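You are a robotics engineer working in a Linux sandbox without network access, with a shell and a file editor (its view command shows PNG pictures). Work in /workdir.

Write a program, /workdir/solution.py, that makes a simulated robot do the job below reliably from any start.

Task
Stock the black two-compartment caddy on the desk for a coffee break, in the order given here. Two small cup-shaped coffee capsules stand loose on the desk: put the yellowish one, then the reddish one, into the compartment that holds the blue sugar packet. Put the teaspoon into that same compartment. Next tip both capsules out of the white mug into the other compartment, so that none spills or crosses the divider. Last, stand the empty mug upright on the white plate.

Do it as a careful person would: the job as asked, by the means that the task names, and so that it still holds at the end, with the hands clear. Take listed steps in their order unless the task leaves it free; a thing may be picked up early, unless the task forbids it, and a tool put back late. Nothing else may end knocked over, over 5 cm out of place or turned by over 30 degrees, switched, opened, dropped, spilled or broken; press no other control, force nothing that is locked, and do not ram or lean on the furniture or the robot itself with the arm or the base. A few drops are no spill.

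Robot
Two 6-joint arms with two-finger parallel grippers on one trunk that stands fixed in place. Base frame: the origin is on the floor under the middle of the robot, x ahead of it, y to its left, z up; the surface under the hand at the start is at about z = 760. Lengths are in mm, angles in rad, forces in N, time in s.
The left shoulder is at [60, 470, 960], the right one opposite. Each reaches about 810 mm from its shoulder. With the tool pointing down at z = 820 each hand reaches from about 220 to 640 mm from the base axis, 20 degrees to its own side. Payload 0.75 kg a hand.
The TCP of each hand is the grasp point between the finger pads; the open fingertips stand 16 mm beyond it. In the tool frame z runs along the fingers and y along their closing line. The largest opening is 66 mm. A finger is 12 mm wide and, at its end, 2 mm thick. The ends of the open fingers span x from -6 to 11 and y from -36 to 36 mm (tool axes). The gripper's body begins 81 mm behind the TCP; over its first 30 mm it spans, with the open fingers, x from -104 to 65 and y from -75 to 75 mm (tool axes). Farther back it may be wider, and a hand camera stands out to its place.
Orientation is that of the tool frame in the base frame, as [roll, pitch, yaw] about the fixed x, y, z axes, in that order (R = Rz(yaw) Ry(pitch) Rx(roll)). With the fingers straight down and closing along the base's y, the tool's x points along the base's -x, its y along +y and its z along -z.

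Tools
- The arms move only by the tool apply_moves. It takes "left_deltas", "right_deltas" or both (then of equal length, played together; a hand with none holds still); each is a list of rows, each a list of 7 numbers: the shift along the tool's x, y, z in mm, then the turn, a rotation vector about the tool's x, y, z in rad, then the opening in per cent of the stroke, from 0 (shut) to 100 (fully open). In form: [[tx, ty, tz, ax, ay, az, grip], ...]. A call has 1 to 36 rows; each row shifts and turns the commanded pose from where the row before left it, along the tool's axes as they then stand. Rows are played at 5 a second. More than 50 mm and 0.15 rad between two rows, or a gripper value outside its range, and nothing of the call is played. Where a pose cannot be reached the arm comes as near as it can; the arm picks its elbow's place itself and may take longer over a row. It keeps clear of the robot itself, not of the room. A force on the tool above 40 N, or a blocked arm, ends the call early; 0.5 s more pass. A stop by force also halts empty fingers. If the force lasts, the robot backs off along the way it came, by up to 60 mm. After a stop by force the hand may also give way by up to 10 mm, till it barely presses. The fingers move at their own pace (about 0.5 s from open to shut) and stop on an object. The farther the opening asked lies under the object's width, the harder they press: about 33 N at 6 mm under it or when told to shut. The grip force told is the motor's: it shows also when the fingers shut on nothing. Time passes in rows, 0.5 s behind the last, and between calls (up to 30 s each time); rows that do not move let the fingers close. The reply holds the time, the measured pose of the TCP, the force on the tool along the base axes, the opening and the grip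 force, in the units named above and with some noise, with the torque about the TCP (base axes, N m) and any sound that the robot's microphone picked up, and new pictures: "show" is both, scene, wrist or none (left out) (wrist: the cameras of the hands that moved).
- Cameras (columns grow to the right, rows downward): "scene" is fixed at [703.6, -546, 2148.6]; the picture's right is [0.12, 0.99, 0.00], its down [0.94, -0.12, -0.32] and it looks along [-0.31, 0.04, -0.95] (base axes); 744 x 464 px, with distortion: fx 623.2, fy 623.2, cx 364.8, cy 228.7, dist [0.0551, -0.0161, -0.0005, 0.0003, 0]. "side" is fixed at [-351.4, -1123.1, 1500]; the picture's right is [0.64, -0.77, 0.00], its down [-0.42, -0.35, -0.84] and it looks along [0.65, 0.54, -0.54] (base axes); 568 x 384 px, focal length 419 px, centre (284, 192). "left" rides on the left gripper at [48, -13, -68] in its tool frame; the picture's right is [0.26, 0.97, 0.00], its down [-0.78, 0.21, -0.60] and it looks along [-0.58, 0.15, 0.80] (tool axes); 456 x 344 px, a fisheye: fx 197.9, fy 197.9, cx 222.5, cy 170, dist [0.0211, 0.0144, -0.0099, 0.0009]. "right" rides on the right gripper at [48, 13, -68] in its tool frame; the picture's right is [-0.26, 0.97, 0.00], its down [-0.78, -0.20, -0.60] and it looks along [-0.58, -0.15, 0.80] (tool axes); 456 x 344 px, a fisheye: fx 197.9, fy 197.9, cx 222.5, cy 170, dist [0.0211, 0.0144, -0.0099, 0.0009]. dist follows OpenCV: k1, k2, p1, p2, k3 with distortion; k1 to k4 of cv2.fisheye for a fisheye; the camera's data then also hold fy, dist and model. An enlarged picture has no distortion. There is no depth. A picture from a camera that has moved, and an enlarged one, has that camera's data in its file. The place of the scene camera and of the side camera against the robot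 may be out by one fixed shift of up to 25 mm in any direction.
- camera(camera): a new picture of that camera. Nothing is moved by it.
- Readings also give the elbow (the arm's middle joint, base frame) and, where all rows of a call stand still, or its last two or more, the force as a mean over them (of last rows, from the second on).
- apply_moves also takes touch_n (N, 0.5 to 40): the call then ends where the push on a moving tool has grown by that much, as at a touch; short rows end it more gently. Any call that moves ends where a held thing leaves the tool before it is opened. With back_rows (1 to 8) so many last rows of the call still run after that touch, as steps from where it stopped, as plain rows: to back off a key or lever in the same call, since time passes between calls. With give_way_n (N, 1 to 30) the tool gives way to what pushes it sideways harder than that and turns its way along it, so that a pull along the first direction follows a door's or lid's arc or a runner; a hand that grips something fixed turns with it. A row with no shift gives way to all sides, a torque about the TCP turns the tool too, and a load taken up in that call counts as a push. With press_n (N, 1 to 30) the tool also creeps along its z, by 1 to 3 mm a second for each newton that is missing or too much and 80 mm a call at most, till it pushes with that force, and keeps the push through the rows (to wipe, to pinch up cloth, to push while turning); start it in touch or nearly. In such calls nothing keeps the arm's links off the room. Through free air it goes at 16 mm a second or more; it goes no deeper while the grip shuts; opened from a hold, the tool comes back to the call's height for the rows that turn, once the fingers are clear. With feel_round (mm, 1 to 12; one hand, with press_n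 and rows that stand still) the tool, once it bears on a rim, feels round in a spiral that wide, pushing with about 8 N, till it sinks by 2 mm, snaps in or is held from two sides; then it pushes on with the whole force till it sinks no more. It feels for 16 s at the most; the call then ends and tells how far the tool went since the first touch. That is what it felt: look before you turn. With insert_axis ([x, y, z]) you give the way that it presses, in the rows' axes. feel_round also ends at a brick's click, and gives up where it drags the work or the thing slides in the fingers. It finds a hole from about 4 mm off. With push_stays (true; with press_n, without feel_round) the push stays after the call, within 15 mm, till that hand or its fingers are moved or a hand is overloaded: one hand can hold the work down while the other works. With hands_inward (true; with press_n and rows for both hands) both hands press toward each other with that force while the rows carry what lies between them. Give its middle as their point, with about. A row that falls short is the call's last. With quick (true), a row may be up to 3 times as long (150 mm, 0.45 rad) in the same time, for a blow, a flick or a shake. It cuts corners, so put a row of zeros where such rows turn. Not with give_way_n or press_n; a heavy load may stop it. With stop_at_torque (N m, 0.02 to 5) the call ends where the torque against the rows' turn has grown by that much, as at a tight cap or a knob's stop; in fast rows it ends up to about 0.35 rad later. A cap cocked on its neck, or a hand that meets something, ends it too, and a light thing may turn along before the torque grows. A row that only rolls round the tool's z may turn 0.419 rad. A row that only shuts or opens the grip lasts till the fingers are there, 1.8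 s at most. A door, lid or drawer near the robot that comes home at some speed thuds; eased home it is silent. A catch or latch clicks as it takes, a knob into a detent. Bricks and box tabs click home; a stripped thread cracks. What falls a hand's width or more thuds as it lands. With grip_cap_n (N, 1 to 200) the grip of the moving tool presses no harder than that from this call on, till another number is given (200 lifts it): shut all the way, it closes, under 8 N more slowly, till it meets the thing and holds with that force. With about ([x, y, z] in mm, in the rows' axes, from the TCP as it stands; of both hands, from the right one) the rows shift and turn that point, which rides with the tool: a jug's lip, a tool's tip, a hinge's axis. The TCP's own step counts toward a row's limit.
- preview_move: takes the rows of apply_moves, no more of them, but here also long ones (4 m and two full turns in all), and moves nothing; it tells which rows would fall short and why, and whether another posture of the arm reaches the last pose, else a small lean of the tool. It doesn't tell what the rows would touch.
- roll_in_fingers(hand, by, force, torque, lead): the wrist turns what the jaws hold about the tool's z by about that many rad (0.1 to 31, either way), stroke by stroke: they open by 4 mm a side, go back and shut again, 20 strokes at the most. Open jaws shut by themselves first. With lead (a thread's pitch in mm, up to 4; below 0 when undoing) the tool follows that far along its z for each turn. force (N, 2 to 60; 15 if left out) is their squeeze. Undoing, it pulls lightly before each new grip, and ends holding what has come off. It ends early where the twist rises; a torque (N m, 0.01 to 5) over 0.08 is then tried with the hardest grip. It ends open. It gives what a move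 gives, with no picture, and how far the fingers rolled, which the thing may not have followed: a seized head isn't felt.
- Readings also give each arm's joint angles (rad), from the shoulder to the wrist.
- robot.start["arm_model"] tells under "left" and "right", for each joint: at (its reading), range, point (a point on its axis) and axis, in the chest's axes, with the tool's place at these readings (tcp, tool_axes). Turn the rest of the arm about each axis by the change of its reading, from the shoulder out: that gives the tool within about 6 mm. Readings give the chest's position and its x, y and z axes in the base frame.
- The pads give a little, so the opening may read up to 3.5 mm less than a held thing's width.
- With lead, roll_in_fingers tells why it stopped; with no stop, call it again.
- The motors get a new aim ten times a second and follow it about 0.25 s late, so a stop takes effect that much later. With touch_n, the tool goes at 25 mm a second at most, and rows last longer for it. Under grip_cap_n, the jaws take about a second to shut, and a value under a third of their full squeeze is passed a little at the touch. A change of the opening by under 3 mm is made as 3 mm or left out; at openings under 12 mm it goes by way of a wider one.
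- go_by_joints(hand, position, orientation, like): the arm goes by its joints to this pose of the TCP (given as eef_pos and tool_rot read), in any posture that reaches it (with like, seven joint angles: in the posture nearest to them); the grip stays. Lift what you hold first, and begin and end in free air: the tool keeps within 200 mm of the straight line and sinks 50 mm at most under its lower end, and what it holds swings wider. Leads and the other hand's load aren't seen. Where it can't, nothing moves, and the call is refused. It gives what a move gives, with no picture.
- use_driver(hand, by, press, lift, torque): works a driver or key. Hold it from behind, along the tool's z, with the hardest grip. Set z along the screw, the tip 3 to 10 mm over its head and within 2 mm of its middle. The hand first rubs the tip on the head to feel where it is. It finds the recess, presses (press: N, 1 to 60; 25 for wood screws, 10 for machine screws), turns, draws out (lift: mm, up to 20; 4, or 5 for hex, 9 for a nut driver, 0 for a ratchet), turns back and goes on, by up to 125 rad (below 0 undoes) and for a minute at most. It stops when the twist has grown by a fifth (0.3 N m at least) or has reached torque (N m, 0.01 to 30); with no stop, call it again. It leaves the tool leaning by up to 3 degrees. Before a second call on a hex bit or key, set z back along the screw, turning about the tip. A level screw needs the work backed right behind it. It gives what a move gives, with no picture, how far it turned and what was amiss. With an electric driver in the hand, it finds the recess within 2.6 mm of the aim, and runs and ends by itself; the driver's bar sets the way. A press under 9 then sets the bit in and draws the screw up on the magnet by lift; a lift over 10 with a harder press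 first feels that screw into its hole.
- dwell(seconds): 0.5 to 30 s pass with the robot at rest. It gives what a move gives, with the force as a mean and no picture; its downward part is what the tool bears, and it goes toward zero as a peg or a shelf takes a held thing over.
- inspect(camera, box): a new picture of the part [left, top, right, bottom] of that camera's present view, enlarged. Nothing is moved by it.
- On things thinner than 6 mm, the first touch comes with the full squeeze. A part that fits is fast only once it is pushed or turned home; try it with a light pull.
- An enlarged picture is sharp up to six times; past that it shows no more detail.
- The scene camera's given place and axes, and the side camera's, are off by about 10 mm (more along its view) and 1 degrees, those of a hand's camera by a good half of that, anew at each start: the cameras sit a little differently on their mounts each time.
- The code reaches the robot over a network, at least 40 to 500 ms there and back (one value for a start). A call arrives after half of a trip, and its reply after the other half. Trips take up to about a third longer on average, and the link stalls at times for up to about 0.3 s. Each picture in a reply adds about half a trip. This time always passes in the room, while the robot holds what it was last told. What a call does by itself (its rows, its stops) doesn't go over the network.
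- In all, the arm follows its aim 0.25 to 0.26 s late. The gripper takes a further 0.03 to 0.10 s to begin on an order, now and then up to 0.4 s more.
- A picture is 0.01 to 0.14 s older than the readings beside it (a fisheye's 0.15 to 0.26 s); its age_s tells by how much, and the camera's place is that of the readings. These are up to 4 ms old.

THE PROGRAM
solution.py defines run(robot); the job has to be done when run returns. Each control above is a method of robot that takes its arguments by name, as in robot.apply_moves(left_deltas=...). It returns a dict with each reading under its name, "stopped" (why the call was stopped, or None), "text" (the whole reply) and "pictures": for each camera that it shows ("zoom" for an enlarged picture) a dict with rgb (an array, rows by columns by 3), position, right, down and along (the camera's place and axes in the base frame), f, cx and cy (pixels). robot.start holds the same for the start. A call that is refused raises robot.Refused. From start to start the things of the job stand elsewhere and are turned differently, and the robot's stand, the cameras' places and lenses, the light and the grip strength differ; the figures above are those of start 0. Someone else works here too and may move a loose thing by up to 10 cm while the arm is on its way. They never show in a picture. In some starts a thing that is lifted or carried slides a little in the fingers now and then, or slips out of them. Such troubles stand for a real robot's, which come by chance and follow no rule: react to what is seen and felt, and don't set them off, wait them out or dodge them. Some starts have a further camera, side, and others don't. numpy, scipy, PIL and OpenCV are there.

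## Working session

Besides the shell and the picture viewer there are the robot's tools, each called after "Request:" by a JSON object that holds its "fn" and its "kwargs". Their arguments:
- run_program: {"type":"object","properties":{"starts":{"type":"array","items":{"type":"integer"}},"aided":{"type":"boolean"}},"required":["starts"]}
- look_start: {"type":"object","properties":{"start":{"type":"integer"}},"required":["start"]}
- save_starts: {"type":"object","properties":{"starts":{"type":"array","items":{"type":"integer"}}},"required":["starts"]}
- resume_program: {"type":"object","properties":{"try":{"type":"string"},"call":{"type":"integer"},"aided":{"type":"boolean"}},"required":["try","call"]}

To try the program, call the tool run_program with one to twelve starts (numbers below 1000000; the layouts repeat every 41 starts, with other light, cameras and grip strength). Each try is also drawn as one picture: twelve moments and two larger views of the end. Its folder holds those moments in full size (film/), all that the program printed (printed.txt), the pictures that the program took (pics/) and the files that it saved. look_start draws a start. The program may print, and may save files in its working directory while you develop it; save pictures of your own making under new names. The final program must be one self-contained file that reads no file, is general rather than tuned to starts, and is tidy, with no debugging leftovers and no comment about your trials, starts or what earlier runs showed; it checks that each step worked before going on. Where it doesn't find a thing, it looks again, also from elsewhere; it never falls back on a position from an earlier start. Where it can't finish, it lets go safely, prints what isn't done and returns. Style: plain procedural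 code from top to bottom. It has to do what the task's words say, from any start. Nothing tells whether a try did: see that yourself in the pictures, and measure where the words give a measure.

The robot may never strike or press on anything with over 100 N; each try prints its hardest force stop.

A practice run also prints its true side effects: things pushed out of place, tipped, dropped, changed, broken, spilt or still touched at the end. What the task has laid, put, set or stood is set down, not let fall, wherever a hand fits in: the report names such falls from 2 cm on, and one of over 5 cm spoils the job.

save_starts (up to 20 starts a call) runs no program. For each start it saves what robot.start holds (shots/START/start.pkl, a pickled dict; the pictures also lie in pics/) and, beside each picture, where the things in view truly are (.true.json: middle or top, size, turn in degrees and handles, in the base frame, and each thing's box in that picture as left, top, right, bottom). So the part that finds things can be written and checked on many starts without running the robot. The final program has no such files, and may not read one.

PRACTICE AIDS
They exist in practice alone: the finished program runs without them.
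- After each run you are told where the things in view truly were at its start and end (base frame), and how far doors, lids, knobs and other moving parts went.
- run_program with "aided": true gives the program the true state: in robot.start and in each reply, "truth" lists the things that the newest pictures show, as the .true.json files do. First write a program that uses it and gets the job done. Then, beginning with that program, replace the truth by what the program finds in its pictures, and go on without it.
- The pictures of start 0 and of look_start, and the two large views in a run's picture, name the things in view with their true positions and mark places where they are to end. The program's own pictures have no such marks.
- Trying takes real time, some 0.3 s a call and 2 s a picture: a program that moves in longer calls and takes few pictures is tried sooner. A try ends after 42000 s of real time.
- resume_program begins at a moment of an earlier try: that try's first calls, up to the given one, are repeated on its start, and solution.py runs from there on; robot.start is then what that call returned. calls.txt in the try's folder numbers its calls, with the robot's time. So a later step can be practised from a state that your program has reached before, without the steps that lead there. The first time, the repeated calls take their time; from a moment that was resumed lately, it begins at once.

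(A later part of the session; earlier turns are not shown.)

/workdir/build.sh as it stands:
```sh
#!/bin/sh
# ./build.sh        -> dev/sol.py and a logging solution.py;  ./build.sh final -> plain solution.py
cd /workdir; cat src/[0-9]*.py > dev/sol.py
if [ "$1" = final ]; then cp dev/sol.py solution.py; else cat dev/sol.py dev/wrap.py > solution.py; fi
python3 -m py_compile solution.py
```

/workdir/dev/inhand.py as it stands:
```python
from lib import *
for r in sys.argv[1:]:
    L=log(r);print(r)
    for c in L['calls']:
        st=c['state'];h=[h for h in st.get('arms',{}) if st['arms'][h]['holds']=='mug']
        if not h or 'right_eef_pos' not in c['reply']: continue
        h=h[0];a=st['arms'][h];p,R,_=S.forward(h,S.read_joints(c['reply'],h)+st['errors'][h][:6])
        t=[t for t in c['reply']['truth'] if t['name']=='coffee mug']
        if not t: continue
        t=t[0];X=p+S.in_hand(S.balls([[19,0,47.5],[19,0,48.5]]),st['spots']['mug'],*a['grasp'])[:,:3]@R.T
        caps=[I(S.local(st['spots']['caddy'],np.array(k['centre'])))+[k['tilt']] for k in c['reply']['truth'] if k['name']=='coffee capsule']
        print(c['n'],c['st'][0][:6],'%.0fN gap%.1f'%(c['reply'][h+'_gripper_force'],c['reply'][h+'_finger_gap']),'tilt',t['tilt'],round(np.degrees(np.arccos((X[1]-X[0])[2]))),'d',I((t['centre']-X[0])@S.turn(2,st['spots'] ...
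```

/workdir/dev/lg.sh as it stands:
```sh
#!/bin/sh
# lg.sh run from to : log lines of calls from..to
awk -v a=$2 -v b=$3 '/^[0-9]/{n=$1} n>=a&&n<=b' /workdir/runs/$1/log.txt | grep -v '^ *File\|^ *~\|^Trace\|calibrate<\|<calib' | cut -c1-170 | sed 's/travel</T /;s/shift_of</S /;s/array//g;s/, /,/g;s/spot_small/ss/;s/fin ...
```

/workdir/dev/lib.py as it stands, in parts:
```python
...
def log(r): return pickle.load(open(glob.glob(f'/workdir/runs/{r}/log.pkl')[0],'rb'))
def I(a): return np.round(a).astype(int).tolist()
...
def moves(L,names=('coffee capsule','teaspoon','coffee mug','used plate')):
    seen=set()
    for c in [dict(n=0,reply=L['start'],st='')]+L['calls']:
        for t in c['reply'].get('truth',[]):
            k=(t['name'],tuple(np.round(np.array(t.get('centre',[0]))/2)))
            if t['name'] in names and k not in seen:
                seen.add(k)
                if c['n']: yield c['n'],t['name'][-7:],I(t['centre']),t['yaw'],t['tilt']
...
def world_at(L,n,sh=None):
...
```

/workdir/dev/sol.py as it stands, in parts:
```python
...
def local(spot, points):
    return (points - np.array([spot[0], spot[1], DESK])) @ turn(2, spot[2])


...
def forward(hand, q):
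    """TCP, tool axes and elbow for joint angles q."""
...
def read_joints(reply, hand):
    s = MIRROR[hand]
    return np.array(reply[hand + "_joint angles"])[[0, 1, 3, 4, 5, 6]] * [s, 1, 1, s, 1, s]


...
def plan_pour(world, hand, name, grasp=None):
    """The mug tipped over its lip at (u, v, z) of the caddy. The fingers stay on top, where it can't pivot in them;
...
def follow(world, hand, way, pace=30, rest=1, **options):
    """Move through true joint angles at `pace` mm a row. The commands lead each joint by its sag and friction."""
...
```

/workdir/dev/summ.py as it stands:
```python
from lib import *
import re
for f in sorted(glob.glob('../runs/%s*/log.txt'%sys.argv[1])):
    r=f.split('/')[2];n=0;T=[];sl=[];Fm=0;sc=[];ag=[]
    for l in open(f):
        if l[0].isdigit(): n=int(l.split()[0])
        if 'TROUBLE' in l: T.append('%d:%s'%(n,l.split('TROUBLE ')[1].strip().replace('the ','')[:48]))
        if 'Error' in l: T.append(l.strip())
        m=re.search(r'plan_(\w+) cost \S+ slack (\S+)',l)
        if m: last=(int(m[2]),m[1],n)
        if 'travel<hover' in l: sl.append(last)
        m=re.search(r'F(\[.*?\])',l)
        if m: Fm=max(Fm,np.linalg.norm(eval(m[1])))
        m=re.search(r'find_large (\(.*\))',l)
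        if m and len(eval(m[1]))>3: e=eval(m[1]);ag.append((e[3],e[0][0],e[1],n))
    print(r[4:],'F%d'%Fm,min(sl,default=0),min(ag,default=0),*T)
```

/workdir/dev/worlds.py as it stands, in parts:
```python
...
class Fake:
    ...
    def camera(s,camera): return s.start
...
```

Request:
{"fn": "run_program", "kwargs": {"starts": [84,88,90,92,86,100,115,117], "aided": true}}

```text
start 84: the program ran to its end; ended at 232 s after 109 calls; force stops 0; side effects: none; picture: runs/017_start84/film.png
truly, at the start (base frame, mm): coffee capsule middle [297.0, -270.0, 773.0], turned -148.0 degrees; caddy top [430.0, -468.0, 764.0], turned 177.0 degrees; coffee capsule middle [450.0, -176.0, 773.0], turned -143.0 degrees; teaspoon middle [391.0, -193.0, 767.0], turned 86.0 degrees; coffee mug middle [255.0, -736.0, 807.0], turned 177.0 degrees; caddy top [423.0, -584.0, 764.0], turned 177.0 degrees; coffee capsule middle [290.0, -738.0, 780.0], turned 177.0 degrees; coffee capsule middle [256.0, -736.0, 780.0], turned 177.0 degrees; used plate middle [407.0, -845.0, 770.0], turned 177.0 degrees; sharpener crank middle [377.0, 485.0, 801.0], turned to 0.0 degrees (shut 0.0, open 360.0); shavings drawer middle [366.0, 540.0, 780.0], slid to 0.0 (shut 0.0, open 60.0); blunt pencil middle [382.0, 408.0, 763.0], turned 177.0 degrees; blunt pencil middle [381.0, 383.0, 763.0], turned 176.0 degrees; stitch selector middle [576.0, -288.0, 965.0], turned to 0.0 degrees (shut 0.0, open 70.0); winder spindle middle [651.0, -289.0, 1033.0], turned to 0.0 degrees (shut 0.0, open 360.0)
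truly, at the end (base frame, mm): coffee capsule middle [386.0, -479.0, 777.0], turned -113.0 degrees; caddy top [430.0, -468.0, 764.0], turned 177.0 degrees; coffee capsule middle [321.0, -471.0, 777.0], turned 123.0 degrees; teaspoon middle [369.0, -446.0, 771.0], turned -6.0 degrees; coffee mug middle [389.0, -850.0, 814.0], turned 175.0 degrees; caddy top [423.0, -584.0, 764.0], turned 177.0 degrees; coffee capsule middle [390.0, -597.0, 777.0], turned -35.0 degrees; coffee capsule middle [490.0, -569.0, 777.0], turned -55.0 degrees; used plate middle [407.0, -845.0, 770.0], turned 177.0 degrees; sharpener crank middle [377.0, 485.0, 801.0], turned to 0.0 degrees (shut 0.0, open 360.0); shavings drawer middle [366.0, 540.0, 780.0], slid to 0.0 (shut 0.0, open 60.0); blunt pencil middle [382.0, 408.0, 763.0], turned 177.0 degrees; blunt pencil middle [381.0, 383.0, 763.0], turned 176.0 degrees
truly, parts that move: sharpener crank turns from 0 (shut) to 360 (open) degrees: 0 at the start, 0 to 0 on the way, 0 at the end; shavings drawer slides from 0 (shut) to 60 (open) mm: 0 at the start, 0 to 0 on the way, 0 at the end; stitch selector turns from 0 (shut) to 70 (open) degrees: 0 at the start, 0 to 0 on the way, 0 at the end; winder spindle turns from 0 (shut) to 360 (open) degrees: 0 at the start, 0 to 0 on the way, 0 at the end; handwheel turns from 0 (shut) to 360 (open) degrees: -0 at the start, -0 to -0 on the way, -0 at the end; sewing speed dial turns from 0 (shut) to 70 (open) degrees: 0 at the start, 0 to 0 on the way, 0 at the end; charger contact 1 slides from 0 (shut) to 4 (open) mm: -0 at the start, -0 to -0 on the way, -0 at the end; charger contact 2 slides from 0 (shut) to 4 (open) mm: -0 at the start, -0 to -0 on the way, -0 at the end

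start 88: the program ran to its end; ended at 481 s after 211 calls; force stops 2, the hardest at 54 N; side effects: coffee mug tipped; capsule on the floor; picture: runs/017_start88/film.png
truly, at the start (base frame, mm): coffee capsule middle [329.0, -337.0, 773.0], turned -38.0 degrees; caddy top [422.0, -452.0, 764.0], turned 176.0 degrees; coffee capsule middle [455.0, -315.0, 773.0], turned 69.0 degrees; teaspoon middle [437.0, -122.0, 767.0], turned 135.0 degrees; coffee mug middle [245.0, -719.0, 807.0], turned 176.0 degrees; caddy top [414.0, -569.0, 764.0], turned 176.0 degrees; coffee capsule middle [280.0, -721.0, 780.0], turned 176.0 degrees; coffee capsule middle [246.0, -719.0, 780.0], turned 176.0 degrees; used plate middle [396.0, -830.0, 770.0], turned 176.0 degrees; sharpener crank middle [377.0, 501.0, 801.0], turned to 0.0 degrees (shut 0.0, open 360.0); shavings drawer middle [366.0, 556.0, 780.0], slid to 0.0 (shut 0.0, open 60.0); stitch selector middle [569.0, -273.0, 965.0], turned to 0.0 degrees (shut 0.0, open 70.0); blunt pencil middle [381.0, 424.0, 763.0], turned 177.0 degrees; blunt pencil middle [380.0, 399.0, 763.0], turned 176.0 degrees; winder spindle middle [644.0, -275.0, 1033.0], turned to 0.0 degrees (shut 0.0, open 360.0); handwheel middle [639.0, -347.0, 975.0], turned to -0.0 degrees (shut 0.0, open 360.0)
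truly, at the end (base frame, mm): coffee capsule middle [382.0, -462.0, 777.0], turned -28.0 degrees; caddy top [422.0, -452.0, 764.0], turned 176.0 degrees; coffee capsule middle [310.0, -449.0, 777.0], turned 22.0 degrees; teaspoon middle [386.0, -414.0, 772.0], turned 166.0 degrees; coffee mug middle [208.0, -917.0, 789.0], turned 147.0 degrees; caddy top [414.0, -569.0, 764.0], turned 176.0 degrees; coffee capsule middle [8.0, -1166.0, 13.0], turned -18.0 degrees; used plate middle [399.0, -828.0, 770.0], turned 179.0 degrees; sharpener crank middle [377.0, 501.0, 801.0], turned to 0.0 degrees (shut 0.0, open 360.0); shavings drawer middle [366.0, 556.0, 780.0], slid to 0.0 (shut 0.0, open 60.0); blunt pencil middle [381.0, 424.0, 763.0], turned 177.0 degrees; blunt pencil middle [380.0, 399.0, 763.0], turned 176.0 degrees
truly, parts that move: sharpener crank turns from 0 (shut) to 360 (open) degrees: 0 at the start, 0 to 0 on the way, 0 at the end; shavings drawer slides from 0 (shut) to 60 (open) mm: 0 at the start, 0 to 0 on the way, 0 at the end; stitch selector turns from 0 (shut) to 70 (open) degrees: 0 at the start, 0 to 0 on the way, 0 at the end; winder spindle turns from 0 (shut) to 360 (open) degrees: 0 at the start, 0 to 0 on the way, 0 at the end; handwheel turns from 0 (shut) to 360 (open) degrees: -0 at the start, -0 to -0 on the way, -0 at the end; sewing speed dial turns from 0 (shut) to 70 (open) degrees: 0 at the start, 0 to 0 on the way, 0 at the end; charger contact 1 slides from 0 (shut) to 4 (open) mm: -0 at the start, -0 to -0 on the way, -0 at the end; charger contact 3 slides from 0 (shut) to 4 (open) mm: -0 at the start, -0 to -0 on the way, -0 at the end
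Not done, because the mug is no longer where it was: tip the mug out into the other compartment; stand the mug on the plate; make sure of both capsules in the other compartment

start 90: the program ran to its end; ended at 325 s after 142 calls; force stops 0; side effects: none; picture: runs/017_start90/film.png
truly, at the start (base frame, mm): coffee capsule middle [597.0, -608.0, 773.0], turned 62.0 degrees; caddy top [417.0, -769.0, 764.0], turned 132.0 degrees; coffee capsule middle [517.0, -610.0, 773.0], turned 110.0 degrees; teaspoon middle [439.0, -508.0, 767.0], turned 29.0 degrees; coffee mug middle [105.0, -839.0, 807.0], turned 132.0 degrees; caddy top [331.0, -848.0, 764.0], turned 132.0 degrees; coffee capsule middle [128.0, -865.0, 780.0], turned 132.0 degrees; coffee capsule middle [106.0, -840.0, 780.0], turned 132.0 degrees; used plate middle [166.0, -1034.0, 770.0], turned -54.0 degrees
truly, at the end (base frame, mm): coffee capsule middle [384.0, -739.0, 777.0], turned 92.0 degrees; caddy top [417.0, -769.0, 764.0], turned 132.0 degrees; coffee capsule middle [428.0, -750.0, 777.0], turned 148.0 degrees; teaspoon middle [354.0, -708.0, 771.0], turned 94.0 degrees; coffee mug middle [153.0, -1016.0, 814.0], turned 145.0 degrees; caddy top [331.0, -848.0, 764.0], turned 132.0 degrees; coffee capsule middle [501.0, -1007.0, 773.0], turned 43.0 degrees; coffee capsule middle [314.0, -883.0, 777.0], turned -131.0 degrees; used plate middle [166.0, -1034.0, 770.0], turned -54.0 degrees
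truly, parts that move: stitch selector turns from 0 (shut) to 70 (open) degrees: 0 at the start, 0 to 0 on the way, 0 at the end; handwheel turns from 0 (shut) to 360 (open) degrees: -0 at the start, -0 to -0 on the way, -0 at the end; winder spindle turns from 0 (shut) to 360 (open) degrees: 0 at the start, 0 to 0 on the way, 0 at the end; sewing speed dial turns from 0 (shut) to 70 (open) degrees: 0 at the start, 0 to 0 on the way, 0 at the end; sewing machine switch turns from 0 (shut) to 20 (open) degrees: -0 at the start, -0 to -0 on the way, -0 at the end; bobbin cover slides from 0 (shut) to 28 (open) mm: 0 at the start, 0 to 0 on the way, 0 at the end; letter scale tare button slides from 0 (shut) to 2 (open) mm: -0 at the start, -0 to -0 on the way, -0 at the end; charger contact 3 slides from 0 (shut) to 4 (open) mm: -0 at the start, -0 to -0 on the way, -0 at the end

start 92: the program ran to its end; ended at 309 s after 139 calls; force stops 1, the hardest at 40 N; side effects: none; picture: runs/017_start92/film.png
truly, at the start (base frame, mm): coffee capsule middle [271.0, 128.0, 773.0], turned -127.0 degrees; caddy top [408.0, -25.0, 764.0], turned 177.0 degrees; coffee capsule middle [279.0, 192.0, 773.0], turned -34.0 degrees; teaspoon middle [358.0, 254.0, 767.0], turned 71.0 degrees; coffee mug middle [238.0, -296.0, 807.0], turned 177.0 degrees; caddy top [403.0, -142.0, 764.0], turned 177.0 degrees; coffee capsule middle [272.0, -298.0, 780.0], turned 177.0 degrees; coffee capsule middle [238.0, -296.0, 780.0], turned 177.0 degrees; used plate middle [391.0, -403.0, 770.0], turned 177.0 degrees; sewing start key middle [578.0, 429.0, 950.0], slid to -0.0 (shut 0.0, open 3.0); presser foot lever middle [623.0, 474.0, 965.0], turned to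 0.1 degrees (shut 0.0, open 50.0); bobbin cover middle [567.0, 430.0, 830.0], slid to 0.0 (shut 0.0, open 28.0); wound bobbin middle [578.0, 429.0, 822.0], turned 177.0 degrees; stitch selector middle [552.0, 157.0, 965.0], turned to 0.0 degrees (shut 0.0, open 70.0); presser foot middle [618.0, 427.0, 848.0], slid to -0.0 (shut 0.0, open 6.0)
truly, at the end (base frame, mm): coffee capsule middle [322.0, -35.0, 777.0], turned -101.0 degrees; caddy top [408.0, -24.0, 764.0], turned 177.0 degrees; coffee capsule middle [379.0, -38.0, 777.0], turned -6.0 degrees; teaspoon middle [333.0, 12.0, 771.0], turned 168.0 degrees; coffee mug middle [375.0, -389.0, 814.0], turned 161.0 degrees; caddy top [402.0, -141.0, 764.0], turned 177.0 degrees; coffee capsule middle [283.0, -129.0, 777.0], turned 0.0 degrees; coffee capsule middle [259.0, -107.0, 777.0], turned -79.0 degrees; used plate middle [391.0, -403.0, 770.0], turned 177.0 degrees; sewing start key middle [578.0, 429.0, 950.0], slid to -0.0 (shut 0.0, open 3.0); ink pad middle [294.0, -779.0, 766.0], turned -93.0 degrees; rubber stamp middle [373.0, -783.0, 794.0], turned -93.0 degrees; flat battery middle [479.0, -662.0, 766.0], turned -179.0 degrees; flat battery middle [478.0, -690.0, 766.0], turned 172.0 degrees; bobbin cover middle [567.0, 430.0, 830.0], slid to 0.0 (shut 0.0, open 28.0); battery charger middle [518.0, -569.0, 776.0], turned -93.0 degrees
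truly, parts that move: sewing start key slides from 0 (shut) to 3 (open) mm: -0 at the start, -0 to -0 on the way, -0 at the end; presser foot lever turns from 0 (shut) to 50 (open) degrees: 0.1 at the start, 0.1 to 0.1 on the way, 0.1 at the end; bobbin cover slides from 0 (shut) to 28 (open) mm: 0 at the start, 0 to 0 on the way, 0 at the end; stitch selector turns from 0 (shut) to 70 (open) degrees: 0 at the start, 0 to 0 on the way, 0 at the end; presser foot slides from 0 (shut) to 6 (open) mm: -0 at the start, -0 to -0 on the way, -0 at the end; charger contact 4 slides from 0 (shut) to 4 (open) mm: -0 at the start, -0 to -0 on the way, -0 at the end; presser bar slides from 0 (shut) to 16 (open) mm: 0 at the start, 0 to 0 on the way, 0 at the end; handwheel turns from 0 (shut) to 360 (open) degrees: -0 at the start, -0 to -0 on the way, -0 at the end

start 86: the program ran to its end; ended at 236 s after 106 calls; force stops 0; side effects: none; picture: runs/017_start86/film.png
truly, at the start (base frame, mm): coffee capsule middle [644.0, -616.0, 773.0], turned -134.0 degrees; caddy top [564.0, -701.0, 764.0], turned 132.0 degrees; coffee capsule middle [731.0, -597.0, 773.0], turned -153.0 degrees; teaspoon middle [671.0, -370.0, 767.0], turned 41.0 degrees; coffee mug middle [251.0, -770.0, 807.0], turned 132.0 degrees; caddy top [477.0, -780.0, 764.0], turned 132.0 degrees; coffee capsule middle [275.0, -796.0, 780.0], turned 132.0 degrees; coffee capsule middle [252.0, -771.0, 780.0], turned 132.0 degrees; used plate middle [177.0, -961.0, 770.0], turned 58.0 degrees
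truly, at the end (base frame, mm): coffee capsule middle [511.0, -671.0, 777.0], turned 167.0 degrees; caddy top [565.0, -702.0, 764.0], turned 132.0 degrees; coffee capsule middle [475.0, -613.0, 777.0], turned 112.0 degrees; teaspoon middle [538.0, -646.0, 771.0], turned -51.0 degrees; coffee mug middle [171.0, -949.0, 814.0], turned 111.0 degrees; caddy top [477.0, -780.0, 764.0], turned 132.0 degrees; coffee capsule middle [384.0, -724.0, 777.0], turned -36.0 degrees; coffee capsule middle [421.0, -727.0, 777.0], turned -159.0 degrees; used plate middle [177.0, -961.0, 770.0], turned 58.0 degrees
truly, parts that move: handwheel turns from 0 (shut) to 360 (open) degrees: -0 at the start, -0 to -0 on the way, -0 at the end; stitch selector turns from 0 (shut) to 70 (open) degrees: 0 at the start, 0 to 0 on the way, 0 at the end; winder spindle turns from 0 (shut) to 360 (open) degrees: 0 at the start, 0 to 0 on the way, 0 at the end; sewing speed dial turns from 0 (shut) to 70 (open) degrees: 0 at the start, 0 to 0 on the way, 0 at the end; letter scale tare button slides from 0 (shut) to 2 (open) mm: -0 at the start, -0 to -0 on the way, -0 at the end; charger contact 1 slides from 0 (shut) to 4 (open) mm: -0 at the start, -0 to -0 on the way, -0 at the end; charger contact 2 slides from 0 (shut) to 4 (open) mm: -0 at the start, -0 to -0 on the way, -0 at the end; charger contact 3 slides from 0 (shut) to 4 (open) mm: -0 at the start, -0 to -0 on the way, -0 at the end

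start 100: the program ran to its end; ended at 271 s after 124 calls; force stops 0; side effects: none; picture: runs/017_start100/film.png
truly, at the start (base frame, mm): coffee capsule middle [540.0, -479.0, 773.0], turned -78.0 degrees; caddy top [517.0, -672.0, 764.0], turned 128.0 degrees; coffee capsule middle [727.0, -504.0, 773.0], turned 154.0 degrees; teaspoon middle [685.0, -441.0, 767.0], turned -154.0 degrees; coffee mug middle [201.0, -722.0, 807.0], turned 128.0 degrees; caddy top [425.0, -745.0, 764.0], turned 128.0 degrees; coffee capsule middle [222.0, -749.0, 780.0], turned 128.0 degrees; coffee capsule middle [201.0, -722.0, 780.0], turned 128.0 degrees; used plate middle [220.0, -908.0, 770.0], turned 128.0 degrees
truly, at the end (base frame, mm): coffee capsule middle [473.0, -630.0, 777.0], turned -68.0 degrees; caddy top [520.0, -671.0, 764.0], turned 127.0 degrees; coffee capsule middle [514.0, -689.0, 777.0], turned 23.0 degrees; teaspoon middle [514.0, -625.0, 771.0], turned -54.0 degrees; coffee mug middle [203.0, -720.0, 807.0], turned 132.0 degrees; caddy top [427.0, -742.0, 764.0], turned 127.0 degrees; coffee capsule middle [424.0, -689.0, 777.0], turned -117.0 degrees; coffee capsule middle [415.0, -773.0, 777.0], turned 1.0 degrees; used plate middle [220.0, -908.0, 770.0], turned 128.0 degrees
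truly, parts that move: handwheel turns from 0 (shut) to 360 (open) degrees: -0 at the start, -0 to -0 on the way, -0 at the end; stitch selector turns from 0 (shut) to 70 (open) degrees: 0 at the start, 0 to 0 on the way, 0 at the end; winder spindle turns from 0 (shut) to 360 (open) degrees: 0 at the start, 0 to 0 on the way, 0 at the end; sewing speed dial turns from 0 (shut) to 70 (open) degrees: 0 at the start, 0 to 0 on the way, 0 at the end; letter scale tare button slides from 0 (shut) to 2 (open) mm: -0 at the start, -0 to -0 on the way, -0 at the end; charger contact 1 slides from 0 (shut) to 4 (open) mm: -0 at the start, -0 to -0 on the way, -0 at the end; charger contact 2 slides from 0 (shut) to 4 (open) mm: -0 at the start, -0 to -0 on the way, -0 at the end; sewing machine switch turns from 0 (shut) to 20 (open) degrees: -0 at the start, -0 to -0 on the way, -0 at the end
Not done, because the plate is no longer where it was: stand the mug on the plate; make sure of both capsules in the other compartment

start 115: the program ran to its end; ended at 288 s after 126 calls; force stops 0; side effects: none; picture: runs/017_start115/film.png
truly, at the start (base frame, mm): coffee capsule middle [433.0, -356.0, 773.0], turned 3.0 degrees; caddy top [433.0, -461.0, 764.0], turned 176.0 degrees; coffee capsule middle [413.0, -266.0, 773.0], turned 1.0 degrees; teaspoon middle [376.0, -198.0, 767.0], turned -178.0 degrees; coffee mug middle [255.0, -727.0, 807.0], turned 176.0 degrees; caddy top [424.0, -578.0, 764.0], turned 176.0 degrees; coffee capsule middle [289.0, -730.0, 780.0], turned 176.0 degrees; coffee capsule middle [256.0, -727.0, 780.0], turned 176.0 degrees; used plate middle [430.0, -817.0, 770.0], turned 176.0 degrees; sharpener crank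 middle [394.0, 492.0, 801.0], turned to 0.0 degrees (shut 0.0, open 360.0); stitch selector middle [582.0, -283.0, 965.0], turned to 0.0 degrees (shut 0.0, open 70.0); shavings drawer middle [384.0, 547.0, 780.0], slid to 0.0 (shut 0.0, open 60.0); winder spindle middle [656.0, -286.0, 1033.0], turned to 0.0 degrees (shut 0.0, open 360.0); blunt pencil middle [398.0, 415.0, 763.0], turned 176.0 degrees; blunt pencil middle [396.0, 391.0, 763.0], turned 175.0 degrees; handwheel middle [651.0, -358.0, 975.0], turned to -0.0 degrees (shut 0.0, open 360.0)
truly, at the end (base frame, mm): coffee capsule middle [384.0, -469.0, 777.0], turned -1.0 degrees; caddy top [433.0, -461.0, 764.0], turned 176.0 degrees; coffee capsule middle [423.0, -444.0, 777.0], turned -29.0 degrees; teaspoon middle [345.0, -460.0, 771.0], turned 136.0 degrees; coffee mug middle [418.0, -821.0, 814.0], turned 163.0 degrees; caddy top [424.0, -578.0, 764.0], turned 176.0 degrees; coffee capsule middle [544.0, -596.0, 777.0], turned -78.0 degrees; coffee capsule middle [446.0, -600.0, 777.0], turned -55.0 degrees; used plate middle [430.0, -817.0, 770.0], turned 176.0 degrees; sharpener crank middle [394.0, 492.0, 801.0], turned to 0.0 degrees (shut 0.0, open 360.0); shavings drawer middle [384.0, 547.0, 780.0], slid to 0.0 (shut 0.0, open 60.0); blunt pencil middle [398.0, 415.0, 763.0], turned 176.0 degrees; blunt pencil middle [396.0, 391.0, 763.0], turned 175.0 degrees
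truly, parts that move: sharpener crank turns from 0 (shut) to 360 (open) degrees: 0 at the start, 0 to 0 on the way, 0 at the end; stitch selector turns from 0 (shut) to 70 (open) degrees: 0 at the start, 0 to 0 on the way, 0 at the end; shavings drawer slides from 0 (shut) to 60 (open) mm: 0 at the start, 0 to 0 on the way, 0 at the end; winder spindle turns from 0 (shut) to 360 (open) degrees: 0 at the start, 0 to 0 on the way, 0 at the end; handwheel turns from 0 (shut) to 360 (open) degrees: -0 at the start, -0 to -0 on the way, -0 at the end; letter scale tare button slides from 0 (shut) to 2 (open) mm: -0 at the start, -0 to -0 on the way, -0 at the end; charger contact 1 slides from 0 (shut) to 4 (open) mm: -0 at the start, -0 to -0 on the way, -0 at the end; charger contact 2 slides from 0 (shut) to 4 (open) mm: -0 at the start, -0 to -0 on the way, -0 at the end

start 117: the program ran to its end; ended at 236 s after 114 calls; force stops 0; side effects: none; picture: runs/017_start117/film.png
truly, at the start (base frame, mm): coffee capsule middle [584.0, -491.0, 773.0], turned -153.0 degrees; caddy top [541.0, -703.0, 764.0], turned 129.0 degrees; coffee capsule middle [621.0, -640.0, 773.0], turned 127.0 degrees; teaspoon middle [677.0, -444.0, 767.0], turned 104.0 degrees; coffee mug middle [225.0, -757.0, 807.0], turned 129.0 degrees; caddy top [450.0, -777.0, 764.0], turned 129.0 degrees; coffee capsule middle [248.0, -784.0, 780.0], turned 129.0 degrees; coffee capsule middle [226.0, -758.0, 780.0], turned 129.0 degrees; used plate middle [248.0, -943.0, 770.0], turned 129.0 degrees
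truly, at the end (base frame, mm): coffee capsule middle [452.0, -634.0, 777.0], turned -141.0 degrees; caddy top [541.0, -703.0, 764.0], turned 129.0 degrees; coffee capsule middle [511.0, -691.0, 777.0], turned -83.0 degrees; teaspoon middle [527.0, -629.0, 772.0], turned -42.0 degrees; coffee mug middle [250.0, -928.0, 814.0], turned 109.0 degrees; caddy top [451.0, -777.0, 764.0], turned 129.0 degrees; coffee capsule middle [338.0, -690.0, 777.0], turned 45.0 degrees; coffee capsule middle [372.0, -656.0, 777.0], turned 55.0 degrees; used plate middle [248.0, -943.0, 770.0], turned 129.0 degrees
truly, parts that move: handwheel turns from 0 (shut) to 360 (open) degrees: -0 at the start, -0 to -0 on the way, -0 at the end; stitch selector turns from 0 (shut) to 70 (open) degrees: 0 at the start, 0 to 0 on the way, 0 at the end; charger contact 1 slides from 0 (shut) to 4 (open) mm: -0 at the start, -0 to -0 on the way, -0 at the end; charger contact 2 slides from 0 (shut) to 4 (open) mm: -0 at the start, -0 to -0 on the way, -0 at the end; charger contact 3 slides from 0 (shut) to 4 (open) mm: -0 at the start, -0 to -0 on the way, -0 at the end; charger contact 4 slides from 0 (shut) to 4 (open) mm: -0 at the start, -0 to -0 on the way, -0 at the end; letter scale tare button slides from 0 (shut) to 2 (open) mm: -0 at the start, -0 to -0 on the way, -0 at the end; winder spindle turns from 0 (shut) to 360 (open) degrees: 0 at the start, 0 to 0 on the way, 0 at the end
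```

```bash
cd /workdir/dev; python3 summ.py 017 | cut -c1-330; grep -c 'mug_is_empty False' ../runs/017*/log.txt | sed 's/.*start//;s/.log.txt//' | tr '\n' ' '; for s in 84 90 92 86 100 115 117; do python3 inhand.py 017_start$s | sed 's/, /,/g' | head -6 | grep -v 'travel'; grep plan_pour ../runs/017_start$s/log.txt | tail -1 | tr -s ' '; done
```

```text
start100 F28 (4, 'spoon_release', 75) (0.0, 'r', 'plate', 106) 106:plate is no longer where it was 109:plate is no longer where it was 112:plate is no longer where it was 115:plate is no longer where it was 118:plate is no longer where it was
start115 F28 (9, 'capsule_release', 52) (0.77, 'r', 'mug', 116)
start117 F26 (4, 'spoon_release', 73) (0.75, 'r', 'plate', 104)
start84 F20 (4, 'spoon_release', 71) (0.84, 'r', 'mug', 106)
start86 F25 (5, 'spoon_release', 68) (0.89, 's', 'caddy', 91)
start88 F30 (4, 'spoon_release', 96) (0.17, 'r', 'mug', 190) 76:teaspoon slipped out of fingers 98:teaspoon slipped out of fingers 113:arm was stopped 131:arm was stopped 133:arm was stopped 178:mug slipped out of fingers 186:mug is no longer where it was 190:mug is no longer where it was 194:mug is no longer where it was 202:mu
start90 F28 (8, 'pour', 118) (0.79, 'r', 'mug', 109) 102:mug slipped out of fingers
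start92 F38 (4, 'spoon_release', 100) (0.9, 'r', 'plate', 131) 84:arm was stopped 86:arm was stopped
100:1 115:0 117:1 84:0 86:1 88:0 90:1 92:1 017_start84
91 withdr 29N gap5.0 tilt 1 1 d [-4,-2,-2]  
95 tip_ou 29N gap5.0 tilt 85 84 d [-3,1,2]  
96 tip_ou 29N gap5.0 tilt 123 123 d [-4,1,4] [[-49,42,17,0],[-115,45,17,0],[-37,-76,17,102],[61,-41,17,102]] thud,thud
97 withdr 29N gap5.0 tilt 50 49 d [-3,0,0]  
 plan_pour cost 6.64 slack 10 [ 3.54 0.3 129.88 49.33 158.42 -39.47 73.49]
017_start90
101 withdr 26N gap0.0 tilt 0 1 d [-6,-41,-64]  
102 withdr 26N gap0.0 tilt 0 1 d [-6,-41,-65]  
117 withdr 33N gap3.7 tilt 0 1 d [0,2,0]  
121 tip_ou 33N gap3.7 tilt 83 84 d [6,0,1]  
 plan_pour cost 7.24 slack 8 [ 3.72 0.08 130. 43.8 163.69 24.05 50.42]
017_start92
121 withdr 33N gap3.5 tilt 4 1 d [4,0,-17]  
125 tip_ou 33N gap3.5 tilt 85 84 d [20,0,-5]  
126 tip_ou 33N gap3.5 tilt 123 123 d [15,-3,4] [[-84,41,17,0],[-27,41,17,0],[-118,-55,17,102],[-143,-35,17,102]] thud,thud
127 withdr 33N gap3.5 tilt 48 48 d [8,-8,-9]  
 plan_pour cost 3.94 slack 15 [ 3.14 0.05 -60.61 59.94 105.17 21.91 113.9 ]
017_start86
88 withdr 31N gap4.8 tilt 2 1 d [2,10,-1]  
92 tip_ou 30N gap4.4 tilt 84 83 d [0,12,-4]  
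93 tip_ou 31N gap4.0 tilt 123 123 d [3,12,-2] [[-62,51,17,0],[-130,62,17,0],[-106,-80,17,102],[-79,-54,17,0]] thud
94 withdr 31N gap4.0 tilt 50 50 d [-1,14,-5]  
 plan_pour cost 5.19 slack 13 [ 2.77 -0.22 -70.73 69.12 145.06 -3.84 44.84]
017_start100
96 withdr 33N gap5.0 tilt 1 1 d [1,-2,-1]  
100 tip_ou 33N gap5.0 tilt 85 84 d [2,4,3]  
101 tip_ou 33N gap5.0 tilt 124 123 d [1,2,1] [[-60,49,17,0],[12,45,17,0],[-43,-26,17,102],[18,-85,17,102]] thud
102 withdr 33N gap5.0 tilt 51 50 d [3,1,3]  
 plan_pour cost 4.76 slack 12 [ 2.9 -0.12 -65.16 62.27 124.19 -1.9 85.69]
017_start115
99 withdr 33N gap4.5 tilt 1 1 d [-2,-2,0]  
103 tip_ou 33N gap4.5 tilt 83 84 d [-9,-6,-5]  
104 tip_ou 33N gap4.3 tilt 122 123 d [-6,-6,-6] [[-56,39,17,0],[-19,68,17,0],[149,-25,257,138],[164,-56,263,132]] 
105 withdr 33N gap4.5 tilt 48 49 d [-8,-7,-5]  thud
 plan_pour cost 6.75 slack 9 [ 3.59 0.23 129.97 47.71 148.91 -6.91 78.79]
017_start117
94 withdr 21N gap4.7 tilt 2 1 d [2,1,-1]  
98 tip_ou 21N gap4.7 tilt 84 84 d [6,-3,-3]  
99 tip_ou 21N gap4.7 tilt 123 123 d [8,-1,-2] [[-103,29,17,0],[-22,38,17,0],[-132,-95,17,102],[-137,-47,17,102]] thud,thud
100 withdr 21N gap4.7 tilt 50 50 d [5,-2,-2]  
 plan_pour cost 4.97 slack 14 [ 2.82 -0.18 -68.69 67.36 146.59 -1.4 52.4 ]
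```

```bash
cd /workdir/dev && cat > g7.py <<'E'
from lib import *
r,a,b=sys.argv[1:4];L=log(r);c=L['calls'][int(a)]['state']['spots']['caddy']
print(*[(m[0],m[1][-3:],*I(S.local(c,np.array(m[2]))),m[4]) for m in moves(L) if int(a)<=m[0]<=int(b)])
E
python3 g7.py 017_start90 117 126 | tr -d " '"; ../dev/lg.sh 017_start90 121 124;  ../dev/lg.sh 017_start90 132 142 | grep 'ss '; echo; ../dev/lg.sh 017_start90 98 102 | grep -v fl; echo; python3 g7.py 017_start88 168 186 | tr -d " '"; ../dev/lg.sh 017_start88 172 178 | grep -v 'fl '
```

```text
(117,mug,-171,-251,110,0)(117,ule,-137,-248,83,0)(117,ule,-170,-251,83,0)(119,mug,181,7,237,48)(119,ule,205,-14,206,49)(119,ule,198,17,216,48)(120,ule,205,-14,207,49)(121,mug,171,-3,220,83)(121,ule,204,-19,195,92)(121,ule,190,11,207,90)(122,mug,155,-23,266,121)(122,ule,235,-37,13,102)(122,ule,18,-95,17,102)(123,mug,179,12,233,47)(126,mug,11,-309,114,2)
121 tip_out r t274 rows12 at[148,-38,252] gap3.7/33N F[2,-3,3]
122 tip_out r t280 rows23 at[123,-66,270] gap3.7/33N F[-7,15,4] [heard: thud,thud]
123 withdraw<tip_out r t284 rows17 at[179,-8,279] gap3.7/33N F[-15,22,-9]
124 mug_is_empty<tip_out
 mug_is_empty True
 ss cap s 1.5 [(0.89,-7,80),(0.71,15,-93),(0.66,-49,57),(0.49,92,77),(0.38,65,3),(0.36,94,3),(0.34,13,2),(0.34,-21,2)]
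 ss cap r 1.5 [(0.84,18,-98),(0.59,1,9),(0.45,-123,20),(0.45,-151,23),(0.3,-21,170),(0.29,-101,29)]
 ss cap r 1.5 [(0.79,11,-98),(0.43,116,-10),(0.39,71,21),(0.38,-133,27),(0.34,88,-10),(0.34,-8,145),(0.27,-107,26),(0.27,-26,167)]

98 reach<take r t220 rows7 at[-141,-257,83] gap40.0/0N F[-1,-3,7]
99 set_fingers<take r t222 rows4 at[-140,-257,83] gap5.2/33N F[-2,-1,8]
100 set_fingers<take r t223 rows4 at[-140,-257,83] gap5.2/33N F[-1,-2,6]
101 withdraw<take r t226 rows9 at[-147,-254,146] gap0.0/26N F[-1,0,2] STOP stopped in row 9 (right hand): the held thing left the tool; the commanded pose is now the 
102 withdraw<take
 TROUBLE the mug slipped out of the fingers

(173,mug,-155,-239,48,2)(173,ule,-119,-243,21,2)(173,ule,-154,-239,21,2)(174,ule,-154,-240,21,2)(175,mug,-152,-230,118,1)(175,ule,-117,-233,91,1)(175,ule,-151,-231,91,1)(177,mug,-179,-437,29,89)(177,ule,-211,-520,7,115)(177,ule,-159,-426,19,105)(177,ate,5,-334,10,0)(178,ule,-360,-700,-747,102)(178,ule,-155,-426,18,102)
172 reach<take r t380 rows6 at[-141,-268,82] gap40.0/0N F[1,-3,6]
173 set_fingers<take r t382 rows4 at[-141,-267,82] gap4.9/26N F[-1,2,9]
174 set_fingers<take r t383 rows4 at[-141,-267,82] gap4.9/26N F[0,1,8]
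175 withdraw<take r t386 rows9 at[-138,-256,153] gap4.7/26N F[-1,0,-13]
176 mug_is_empty<take
 mug_is_empty True
 plan_pour cost 6.96 slack 8 [ 3.65 -0.02 129.94 45.93 150.88 2.53 72.59]
177 T hover r t390 rows24 at[-48,-292,241] gap0.0/21N F[-2,4,-3] STOP stopped in row 6 (right hand): the held thing left the tool; the commanded pose is now the 
178 T hover [heard: thud]
 TROUBLE the mug slipped out of the fingers
```

```bash
cd /workdir/dev; cat > g8.py <<'E'
import glob,re,numpy as np
for f in sorted(glob.glob('../runs/01[4-7]*/calls.txt')):
    L=open(f).read().split('\n')
    if 'start84' in f: print(L[:4])
E
python3 g8.py | cut -c1-500; for a in "88 73 76" "88 94 98" "88 107 113" "88 127 133" "92 80 86"; do set -- $a; ../dev/lg.sh 017_start$1 $2 $3 | grep -v 'fl (\|2\.5 \|S take\|S hover\|sharpen\|survey' | sed 's/(right hand)//;s/(left hand)//;s/the force on the tool passed its limit//' | cut -c1-120; echo; done
```

```text
['1 0.1 s camera', '2 7.3 s apply_moves', '3 7.3 s camera', '4 9.1 s apply_moves']
73 set_fingers<take r t152 rows4 at[-15,377,15] gap5.6/26N F[-12,-12,12]
74 set_fingers<take r t153 rows4 at[-15,377,15] gap5.6/26N F[-12,-12,11]
75 withdraw<take r t155 rows10 at[-14,368,56] gap0.0/21N F[0,1,0] STOP stopped in row 7 : the held thing left the tool; 
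76 withdraw<take
 TROUBLE the teaspoon slipped out of the fingers

94 set_fingers<take r t202 rows4 at[-9,370,15] gap5.6/26N F[-4,-3,9]
95 set_fingers<take r t203 rows4 at[-9,370,15] gap5.6/26N F[-4,-4,10]
96 withdraw<take r t205 rows9 at[-12,356,77] gap5.6/26N F[2,2,-7]
 plan_spoon_release cost 3.49 slack 4 [-70,79,44] [-70.2 79.35 -0.72 -0. 0.03 -0.05 14.21]
97 T hover r t209 rows22 at[-70,326,148] gap0.0/20N F[-7,-5,-2] STOP stopped in row 5 : the held thing left the tool; th
98 T hover
 TROUBLE the teaspoon slipped out of the fingers

107 reach<take r t239 rows4 at[-9,248,59] gap29.5/0N F[-14,-7,3]
 ss tea r 1.0 [(0.9,-20,273)]
 plan_spoon_grasp cost 0.07 slack 29 [-15,259,20] [ -0.45 -0. -0.27 -0.02 -13.63]
109 reach<take r t243 rows7 at[-13,261,21] gap29.5/0N F[4,2,6]
110 touch_down<take r t244 rows3 at[-15,260,16] gap29.5/0N F[3,4,6]
111 touch_down<take r t245 rows2 at[-14,260,16] gap30.2/1N F[1,1,13]
112 set_fingers<take r t246 rows4 at[-20,257,16] gap6.8/0N F[-3,-2,0] STOP stopped in row 1 :  at 54 N (the readings
113 set_fingers<take
 TROUBLE the arm was stopped

127 reach<take r t283 rows6 at[42,260,23] gap29.7/0N F[-11,-8,4]
128 touch_down<take r t284 rows3 at[40,259,17] gap30.1/0N F[-11,-6,9]
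129 touch_down<take r t286 rows3 at[41,259,16] gap31.1/4N F[-15,-8,20]
130 set_fingers<take r t286 rows4 at[43,261,16] gap17.3/0N F[5,2,-1] STOP stopped in row 1 :  at 47 N (the readings 
131 set_fingers<take
 TROUBLE the arm was stopped
132 withdraw<travel r t292 rows7 at[17,262,85] gap0.0/19N F[-5,-4,0] STOP stopped in row 7 : the held thing left the too
133 withdraw<travel
 TROUBLE the arm was stopped

 ss tea l 1.0 [(0.88,-71,335)]
 plan_spoon_grasp cost 0.05 slack 32 [-75,320,20] [ -0.7 0. -0.3 0. -14.07]
81 reach<take l t176 rows6 at[-75,321,18] gap29.8/0N F[2,-3,6]
82 touch_down<take l t177 rows3 at[-74,322,18] gap31.0/3N F[-14,15,16]
83 set_fingers<take l t178 rows4 at[-74,320,18] gap5.8/33N F[-3,3,2] STOP stopped in row 1 :  at 40 N (the readings a
84 set_fingers<take
 TROUBLE the arm was stopped
85 withdraw<travel l t183 rows7 at[-79,300,83] gap0.0/25N F[0,0,0] STOP stopped in row 7 : the held thing left the tool;
86 withdraw<travel
 TROUBLE the arm was stopped
```

```bash
cd /workdir/dev && cat > slides.py <<'E'
from lib import *
NM={'teaspoon':'teaspoon','mug':'coffee mug'}
for f in sorted(glob.glob('../runs/%s*/log.txt'%sys.argv[1])):
    r=f.split('/')[2];L=log(r);o={};prev=None;k=0
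    for c in L['calls']:
        st=c['state']
        if 'right_eef_pos' not in c['reply'] or 'errors' not in st: continue
        h=[h for h in st['arms'] if st['arms'][h]['holds']]
        if not h: k=c['n'];last=c;continue
        if c['st'][0] in('set_down','set_fingers') or c['reply']['stopped']: continue
        h=h[0];n=st['arms'][h]['holds']
        for d in ([last] if (k,n) not in o else [])+[c]:
            if d['reply'][h+'_finger_gap']<.5: continue
            p,R,_=S.forward(h,S.read_joints(d['reply'],h)+st['errors'][h][:6])
            T=[t for t in d['reply'].get('truth',[]) if t['name']==NM.get(n,'coffee capsule')]
            if T:
                t=min(T,key=lambda t:np.linalg.norm(t['centre']-p));o.setdefault((k,n),[]).append((t['centre']-p)@R)
    print(r[1:3]+'_'+r[9:],*['%s%d:z%+.0f,x%+.0f'%(n[0],k,*[max(np.array(v)[:,i]-v[0][i],key=abs) for i in (2,0)])+('@%.0f'%v[0][2] if n=='teaspoon' else '') for (k,n),v in o.items() if n in NM or np.abs(np.array(v)-v[0]).max()>3])
E
python3 slides.py '01[3457]'; grep -h -A1 'touch_down' ../runs/01[57]*/log.txt | grep -v '^--' | sed 's/.*\(touch\|set_\)[a-z_]*<take . t[0-9]* rows[0-9]* at\[.*, \([0-9]*\)\] gap/\1 \2 /;s/STOP.*/STOP/;s/, /,/g' | tr '\n' ' ' | sed 's/touch //g;s/set_ \([^ ]* [^ ]* [^ ]*\( STOP\)*\)/=> \1\n/g'
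```

```text
13_45 y33:z-2,x-9
13_50 r71:z+1,x+5 t93:z-1,x+2@13 m116:z+3,x-2
14_44 y42:z+2,x+3 t83:z-1,x+4@16 m104:z+3,x+4
14_45 y35:z-3,x-2 r56:z+1,x-4
14_55 r57:z+1,x+3 t79:z+0,x+0@18 t97:z+1,x+4@12 m118:z+4,x-2
14_57 y29:z+2,x+6 r53:z-8,x-8 t80:z+4,x-7@11 m102:z+7,x-5
14_58 y26:z+3,x+1 r46:z+3,x+11
14_61 y27:z+2,x+1 r49:z-2,x+2 t72:z-1,x-6@8 m97:z-8,x+12
14_72 y25:z+1,x+0 r47:z+0,x+1 t69:z-1,x+6@15 m88:z+4,x+9
14_73 r50:z-1,x-1 t71:z-2,x+16@11 m96:z+5,x-10
15_58 y37:z+3,x+24 r59:z+7,x+10 t81:z+11,x+9@12 m104:z+6,x+11
15_65 t84:z+1,x-0@11 m103:z+5,x+2
15_87 y27:z+7,x+2
17_100 r53:z+1,x-6 t74:z+1,x-6@9 m95:z+4,x+2
17_115 t75:z+1,x+1@16 m98:z-10,x-3
17_117 y29:z+3,x+6 r50:z+2,x+8 t72:z+4,x-26@11 m93:z+7,x+3
17_84 y26:z+1,x-1 r47:z+2,x+4 t70:z+2,x+3@12 m90:z+2,x+6
17_86 y25:z+4,x-2 r46:z+4,x-5 t67:z-5,x-16@20 m87:z-4,x-14
17_88 y27:z+1,x+5 r49:z+2,x-5 t74:z+0,x+0@6 t95:z+0,x-1@6 t153:z+5,x-12@8 m174:z+1,x-0
17_90 y28:z-1,x+5 r52:z+3,x+8 t75:z-1,x+7@13 m100:z+0,x+0 m116:z+5,x-3
17_92 y43:z+7,x+1 t99:z+4,x+2@14 m120:z+21,x+11
13 30.0/0N F[6,0,4] 13 30.3/1N F[-27,-2,10] => 9 1.5/33N F[-20,-2,8]
 14 30.0/0N F[4,3,5] 13 30.4/1N F[-6,-8,13] => 13 5.7/33N F[-7,-7,14]
 17 29.9/0N F[-22,-2,9] => 15 5.0/33N F[-21,0,6]
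 21 28.6/0N F[-18,-16,16] => 21 5.8/32N F[-8,-4,13]
 22 30.2/1N F[10,-2,10] => 18 5.2/21N F[7,0,7]
 17 29.9/0N F[4,0,8] 17 29.9/0N F[4,0,14] => 17 5.4/29N F[0,0,18]
 19 30.4/2N F[8,-2,14] => 19 5.8/31N F[-20,-1,10]
 15 30.8/2N F[-18,-16,7] 15 31.5/4N F[-20,-19,13] => 15 5.6/26N F[-12,-12,12]
 16 30.2/1N F[-5,-3,10] 16 31.7/5N F[0,-3,15] => 15 5.6/26N F[-4,-3,9]
 16 29.5/0N F[3,4,6] 16 30.2/1N F[1,1,13] => 16 6.8/0N F[-3,-2,0] STOP
 17 30.1/0N F[-11,-6,9] 16 31.1/4N F[-15,-8,20] => 16 17.3/0N F[5,2,-1] STOP
 18 30.4/2N F[0,2,18] 18 30.1/1N F[1,4,14] => 15 2.0/26N F[3,3,10]
 17 29.2/0N F[2,0,14] 16 28.9/0N F[-2,3,20] => 17 5.5/33N F[-6,1,16]
 18 31.0/3N F[-14,15,16] => 18 5.8/33N F[-3,3,2] STOP
 18 30.4/2N F[2,-3,18] => 18 5.4/33N F[-3,-1,19]
 
```

```bash
cd /workdir && ./build.sh && cd dev && python3 -c "
from lib import *
L=log('017_start84');w=world_at(L,95);w.pop('reply')
import re
v=np.array([3.54,0.3,129.88,49.33,158.42,-39.47,73.49]);old=S.choose;S.choose=lambda o,r,l=None,*a:old(o,r,v)
way=S.plan_pour(w,'right','mug')['way'];w.pop('clutter');pickle.dump((w,way),open('/workdir/dev/pour84.pkl','wb'))
import base64
open('/workdir/solution.py','w').write(open('sol.py').read()+'''
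import pickle,base64
def run(robot):
    w,way=pickle.loads(base64.b64decode(%r));w.update(robot=robot,reply=robot.start);h='right';out=[]
    def caps(r): return [[*np.round(local(w['spots']['caddy'],np.array(t['centre']))).astype(int).tolist(),t['tilt']] for t in r['truth'] if t['name']=='coffee capsule']
    follow(w,h,way[:8],12);robot.camera(camera='scene');robot.camera(camera='right')
    fine=np.stack([np.interp(np.arange(7.5,15.1,.5),np.arange(16),q) for q in way.T],1)
    for q in fine:
        follow(w,h,q,30,rest=0);last=None;same=0
        for i in range(60):
            r=robot.preview_move(right_deltas=[[0,0,0,0,0,0,0]]);c=caps(r)
            out.append((r.get('time'),[t['tilt'] for t in r['truth'] if t['name']=='coffee mug'],c));same=same+1 if c==last else 0;last=c
            if same>3: break
    pickle.dump(out,open('out.pkl','wb'))
'''%base64.b64encode(pickle.dumps((w,way))))"
```

```text
(no output)
```

Request:
{"fn": "resume_program", "kwargs": {"try": "017_start84", "call": 94, "aided": true}}

```text
start 84: the program ran to its end; ended at 221 s after 125 calls; force stops 0; side effects: coffee mug tipped; coffee mug is still touched; picture: runs/018_start84/film.png
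truly, at the start (base frame, mm): coffee capsule middle [297.0, -270.0, 773.0], turned -148.0 degrees; caddy top [430.0, -468.0, 764.0], turned 177.0 degrees; coffee capsule middle [450.0, -176.0, 773.0], turned -143.0 degrees; teaspoon middle [391.0, -193.0, 767.0], turned 86.0 degrees; coffee mug middle [255.0, -736.0, 807.0], turned 177.0 degrees; caddy top [423.0, -584.0, 764.0], turned 177.0 degrees; coffee capsule middle [290.0, -738.0, 780.0], turned 177.0 degrees; coffee capsule middle [256.0, -736.0, 780.0], turned 177.0 degrees; used plate middle [407.0, -845.0, 770.0], turned 177.0 degrees; sharpener crank middle [377.0, 485.0, 801.0], turned to 0.0 degrees (shut 0.0, open 360.0); shavings drawer middle [366.0, 540.0, 780.0], slid to 0.0 (shut 0.0, open 60.0); blunt pencil middle [382.0, 408.0, 763.0], turned 177.0 degrees; blunt pencil middle [381.0, 383.0, 763.0], turned 176.0 degrees; stitch selector middle [576.0, -288.0, 965.0], turned to 0.0 degrees (shut 0.0, open 70.0); winder spindle middle [651.0, -289.0, 1033.0], turned to 0.0 degrees (shut 0.0, open 360.0)
truly, at the end (base frame, mm): coffee capsule middle [386.0, -479.0, 777.0], turned -113.0 degrees; caddy top [430.0, -468.0, 764.0], turned 177.0 degrees; coffee capsule middle [321.0, -471.0, 777.0], turned 123.0 degrees; teaspoon middle [369.0, -446.0, 771.0], turned -6.0 degrees; coffee mug middle [547.0, -592.0, 1032.0], turned -70.0 degrees; caddy top [423.0, -584.0, 764.0], turned 177.0 degrees; coffee capsule middle [413.0, -604.0, 777.0], turned -61.0 degrees; used plate middle [407.0, -845.0, 770.0], turned 177.0 degrees; carry caddy middle [426.0, -526.0, 865.0], turned 177.0 degrees; food packet middle [539.0, -474.0, 832.0], turned 177.0 degrees; handwheel middle [646.0, -361.0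, 975.0], turned to -0.0 degrees (shut 0.0, open 360.0); stitch selector middle [576.0, -288.0, 965.0], turned to 0.0 degrees (shut 0.0, open 70.0); winder spindle middle [651.0, -289.0, 1033.0], turned to 0.0 degrees (shut 0.0, open 360.0); thread spool middle [797.0, -638.0, 1227.0], turned -104.0 degrees; sharpener crank middle [377.0, 485.0, 801.0], turned to 0.0 degrees (shut 0.0, open 360.0); sewing speed dial middle [576.0, -288.0, 875.0], turned to 0.0 degrees (shut 0.0, open 70.0)
truly, parts that move: sharpener crank turns from 0 (shut) to 360 (open) degrees: 0 at the start, 0 to 0 on the way, 0 at the end; shavings drawer slides from 0 (shut) to 60 (open) mm: 0 at the start, 0 to 0 on the way, 0 at the end; stitch selector turns from 0 (shut) to 70 (open) degrees: 0 at the start, 0 to 0 on the way, 0 at the end; winder spindle turns from 0 (shut) to 360 (open) degrees: 0 at the start, 0 to 0 on the way, 0 at the end; handwheel turns from 0 (shut) to 360 (open) degrees: -0 at the start, -0 to -0 on the way, -0 at the end; sewing speed dial turns from 0 (shut) to 70 (open) degrees: 0 at the start, 0 to 0 on the way, 0 at the end; charger contact 1 slides from 0 (shut) to 4 (open) mm: -0 at the start, -0 to -0 on the way, -0 at the end; charger contact 2 slides from 0 (shut) to 4 (open) mm: -0 at the start, -0 to -0 on the way, -0 at the end
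```

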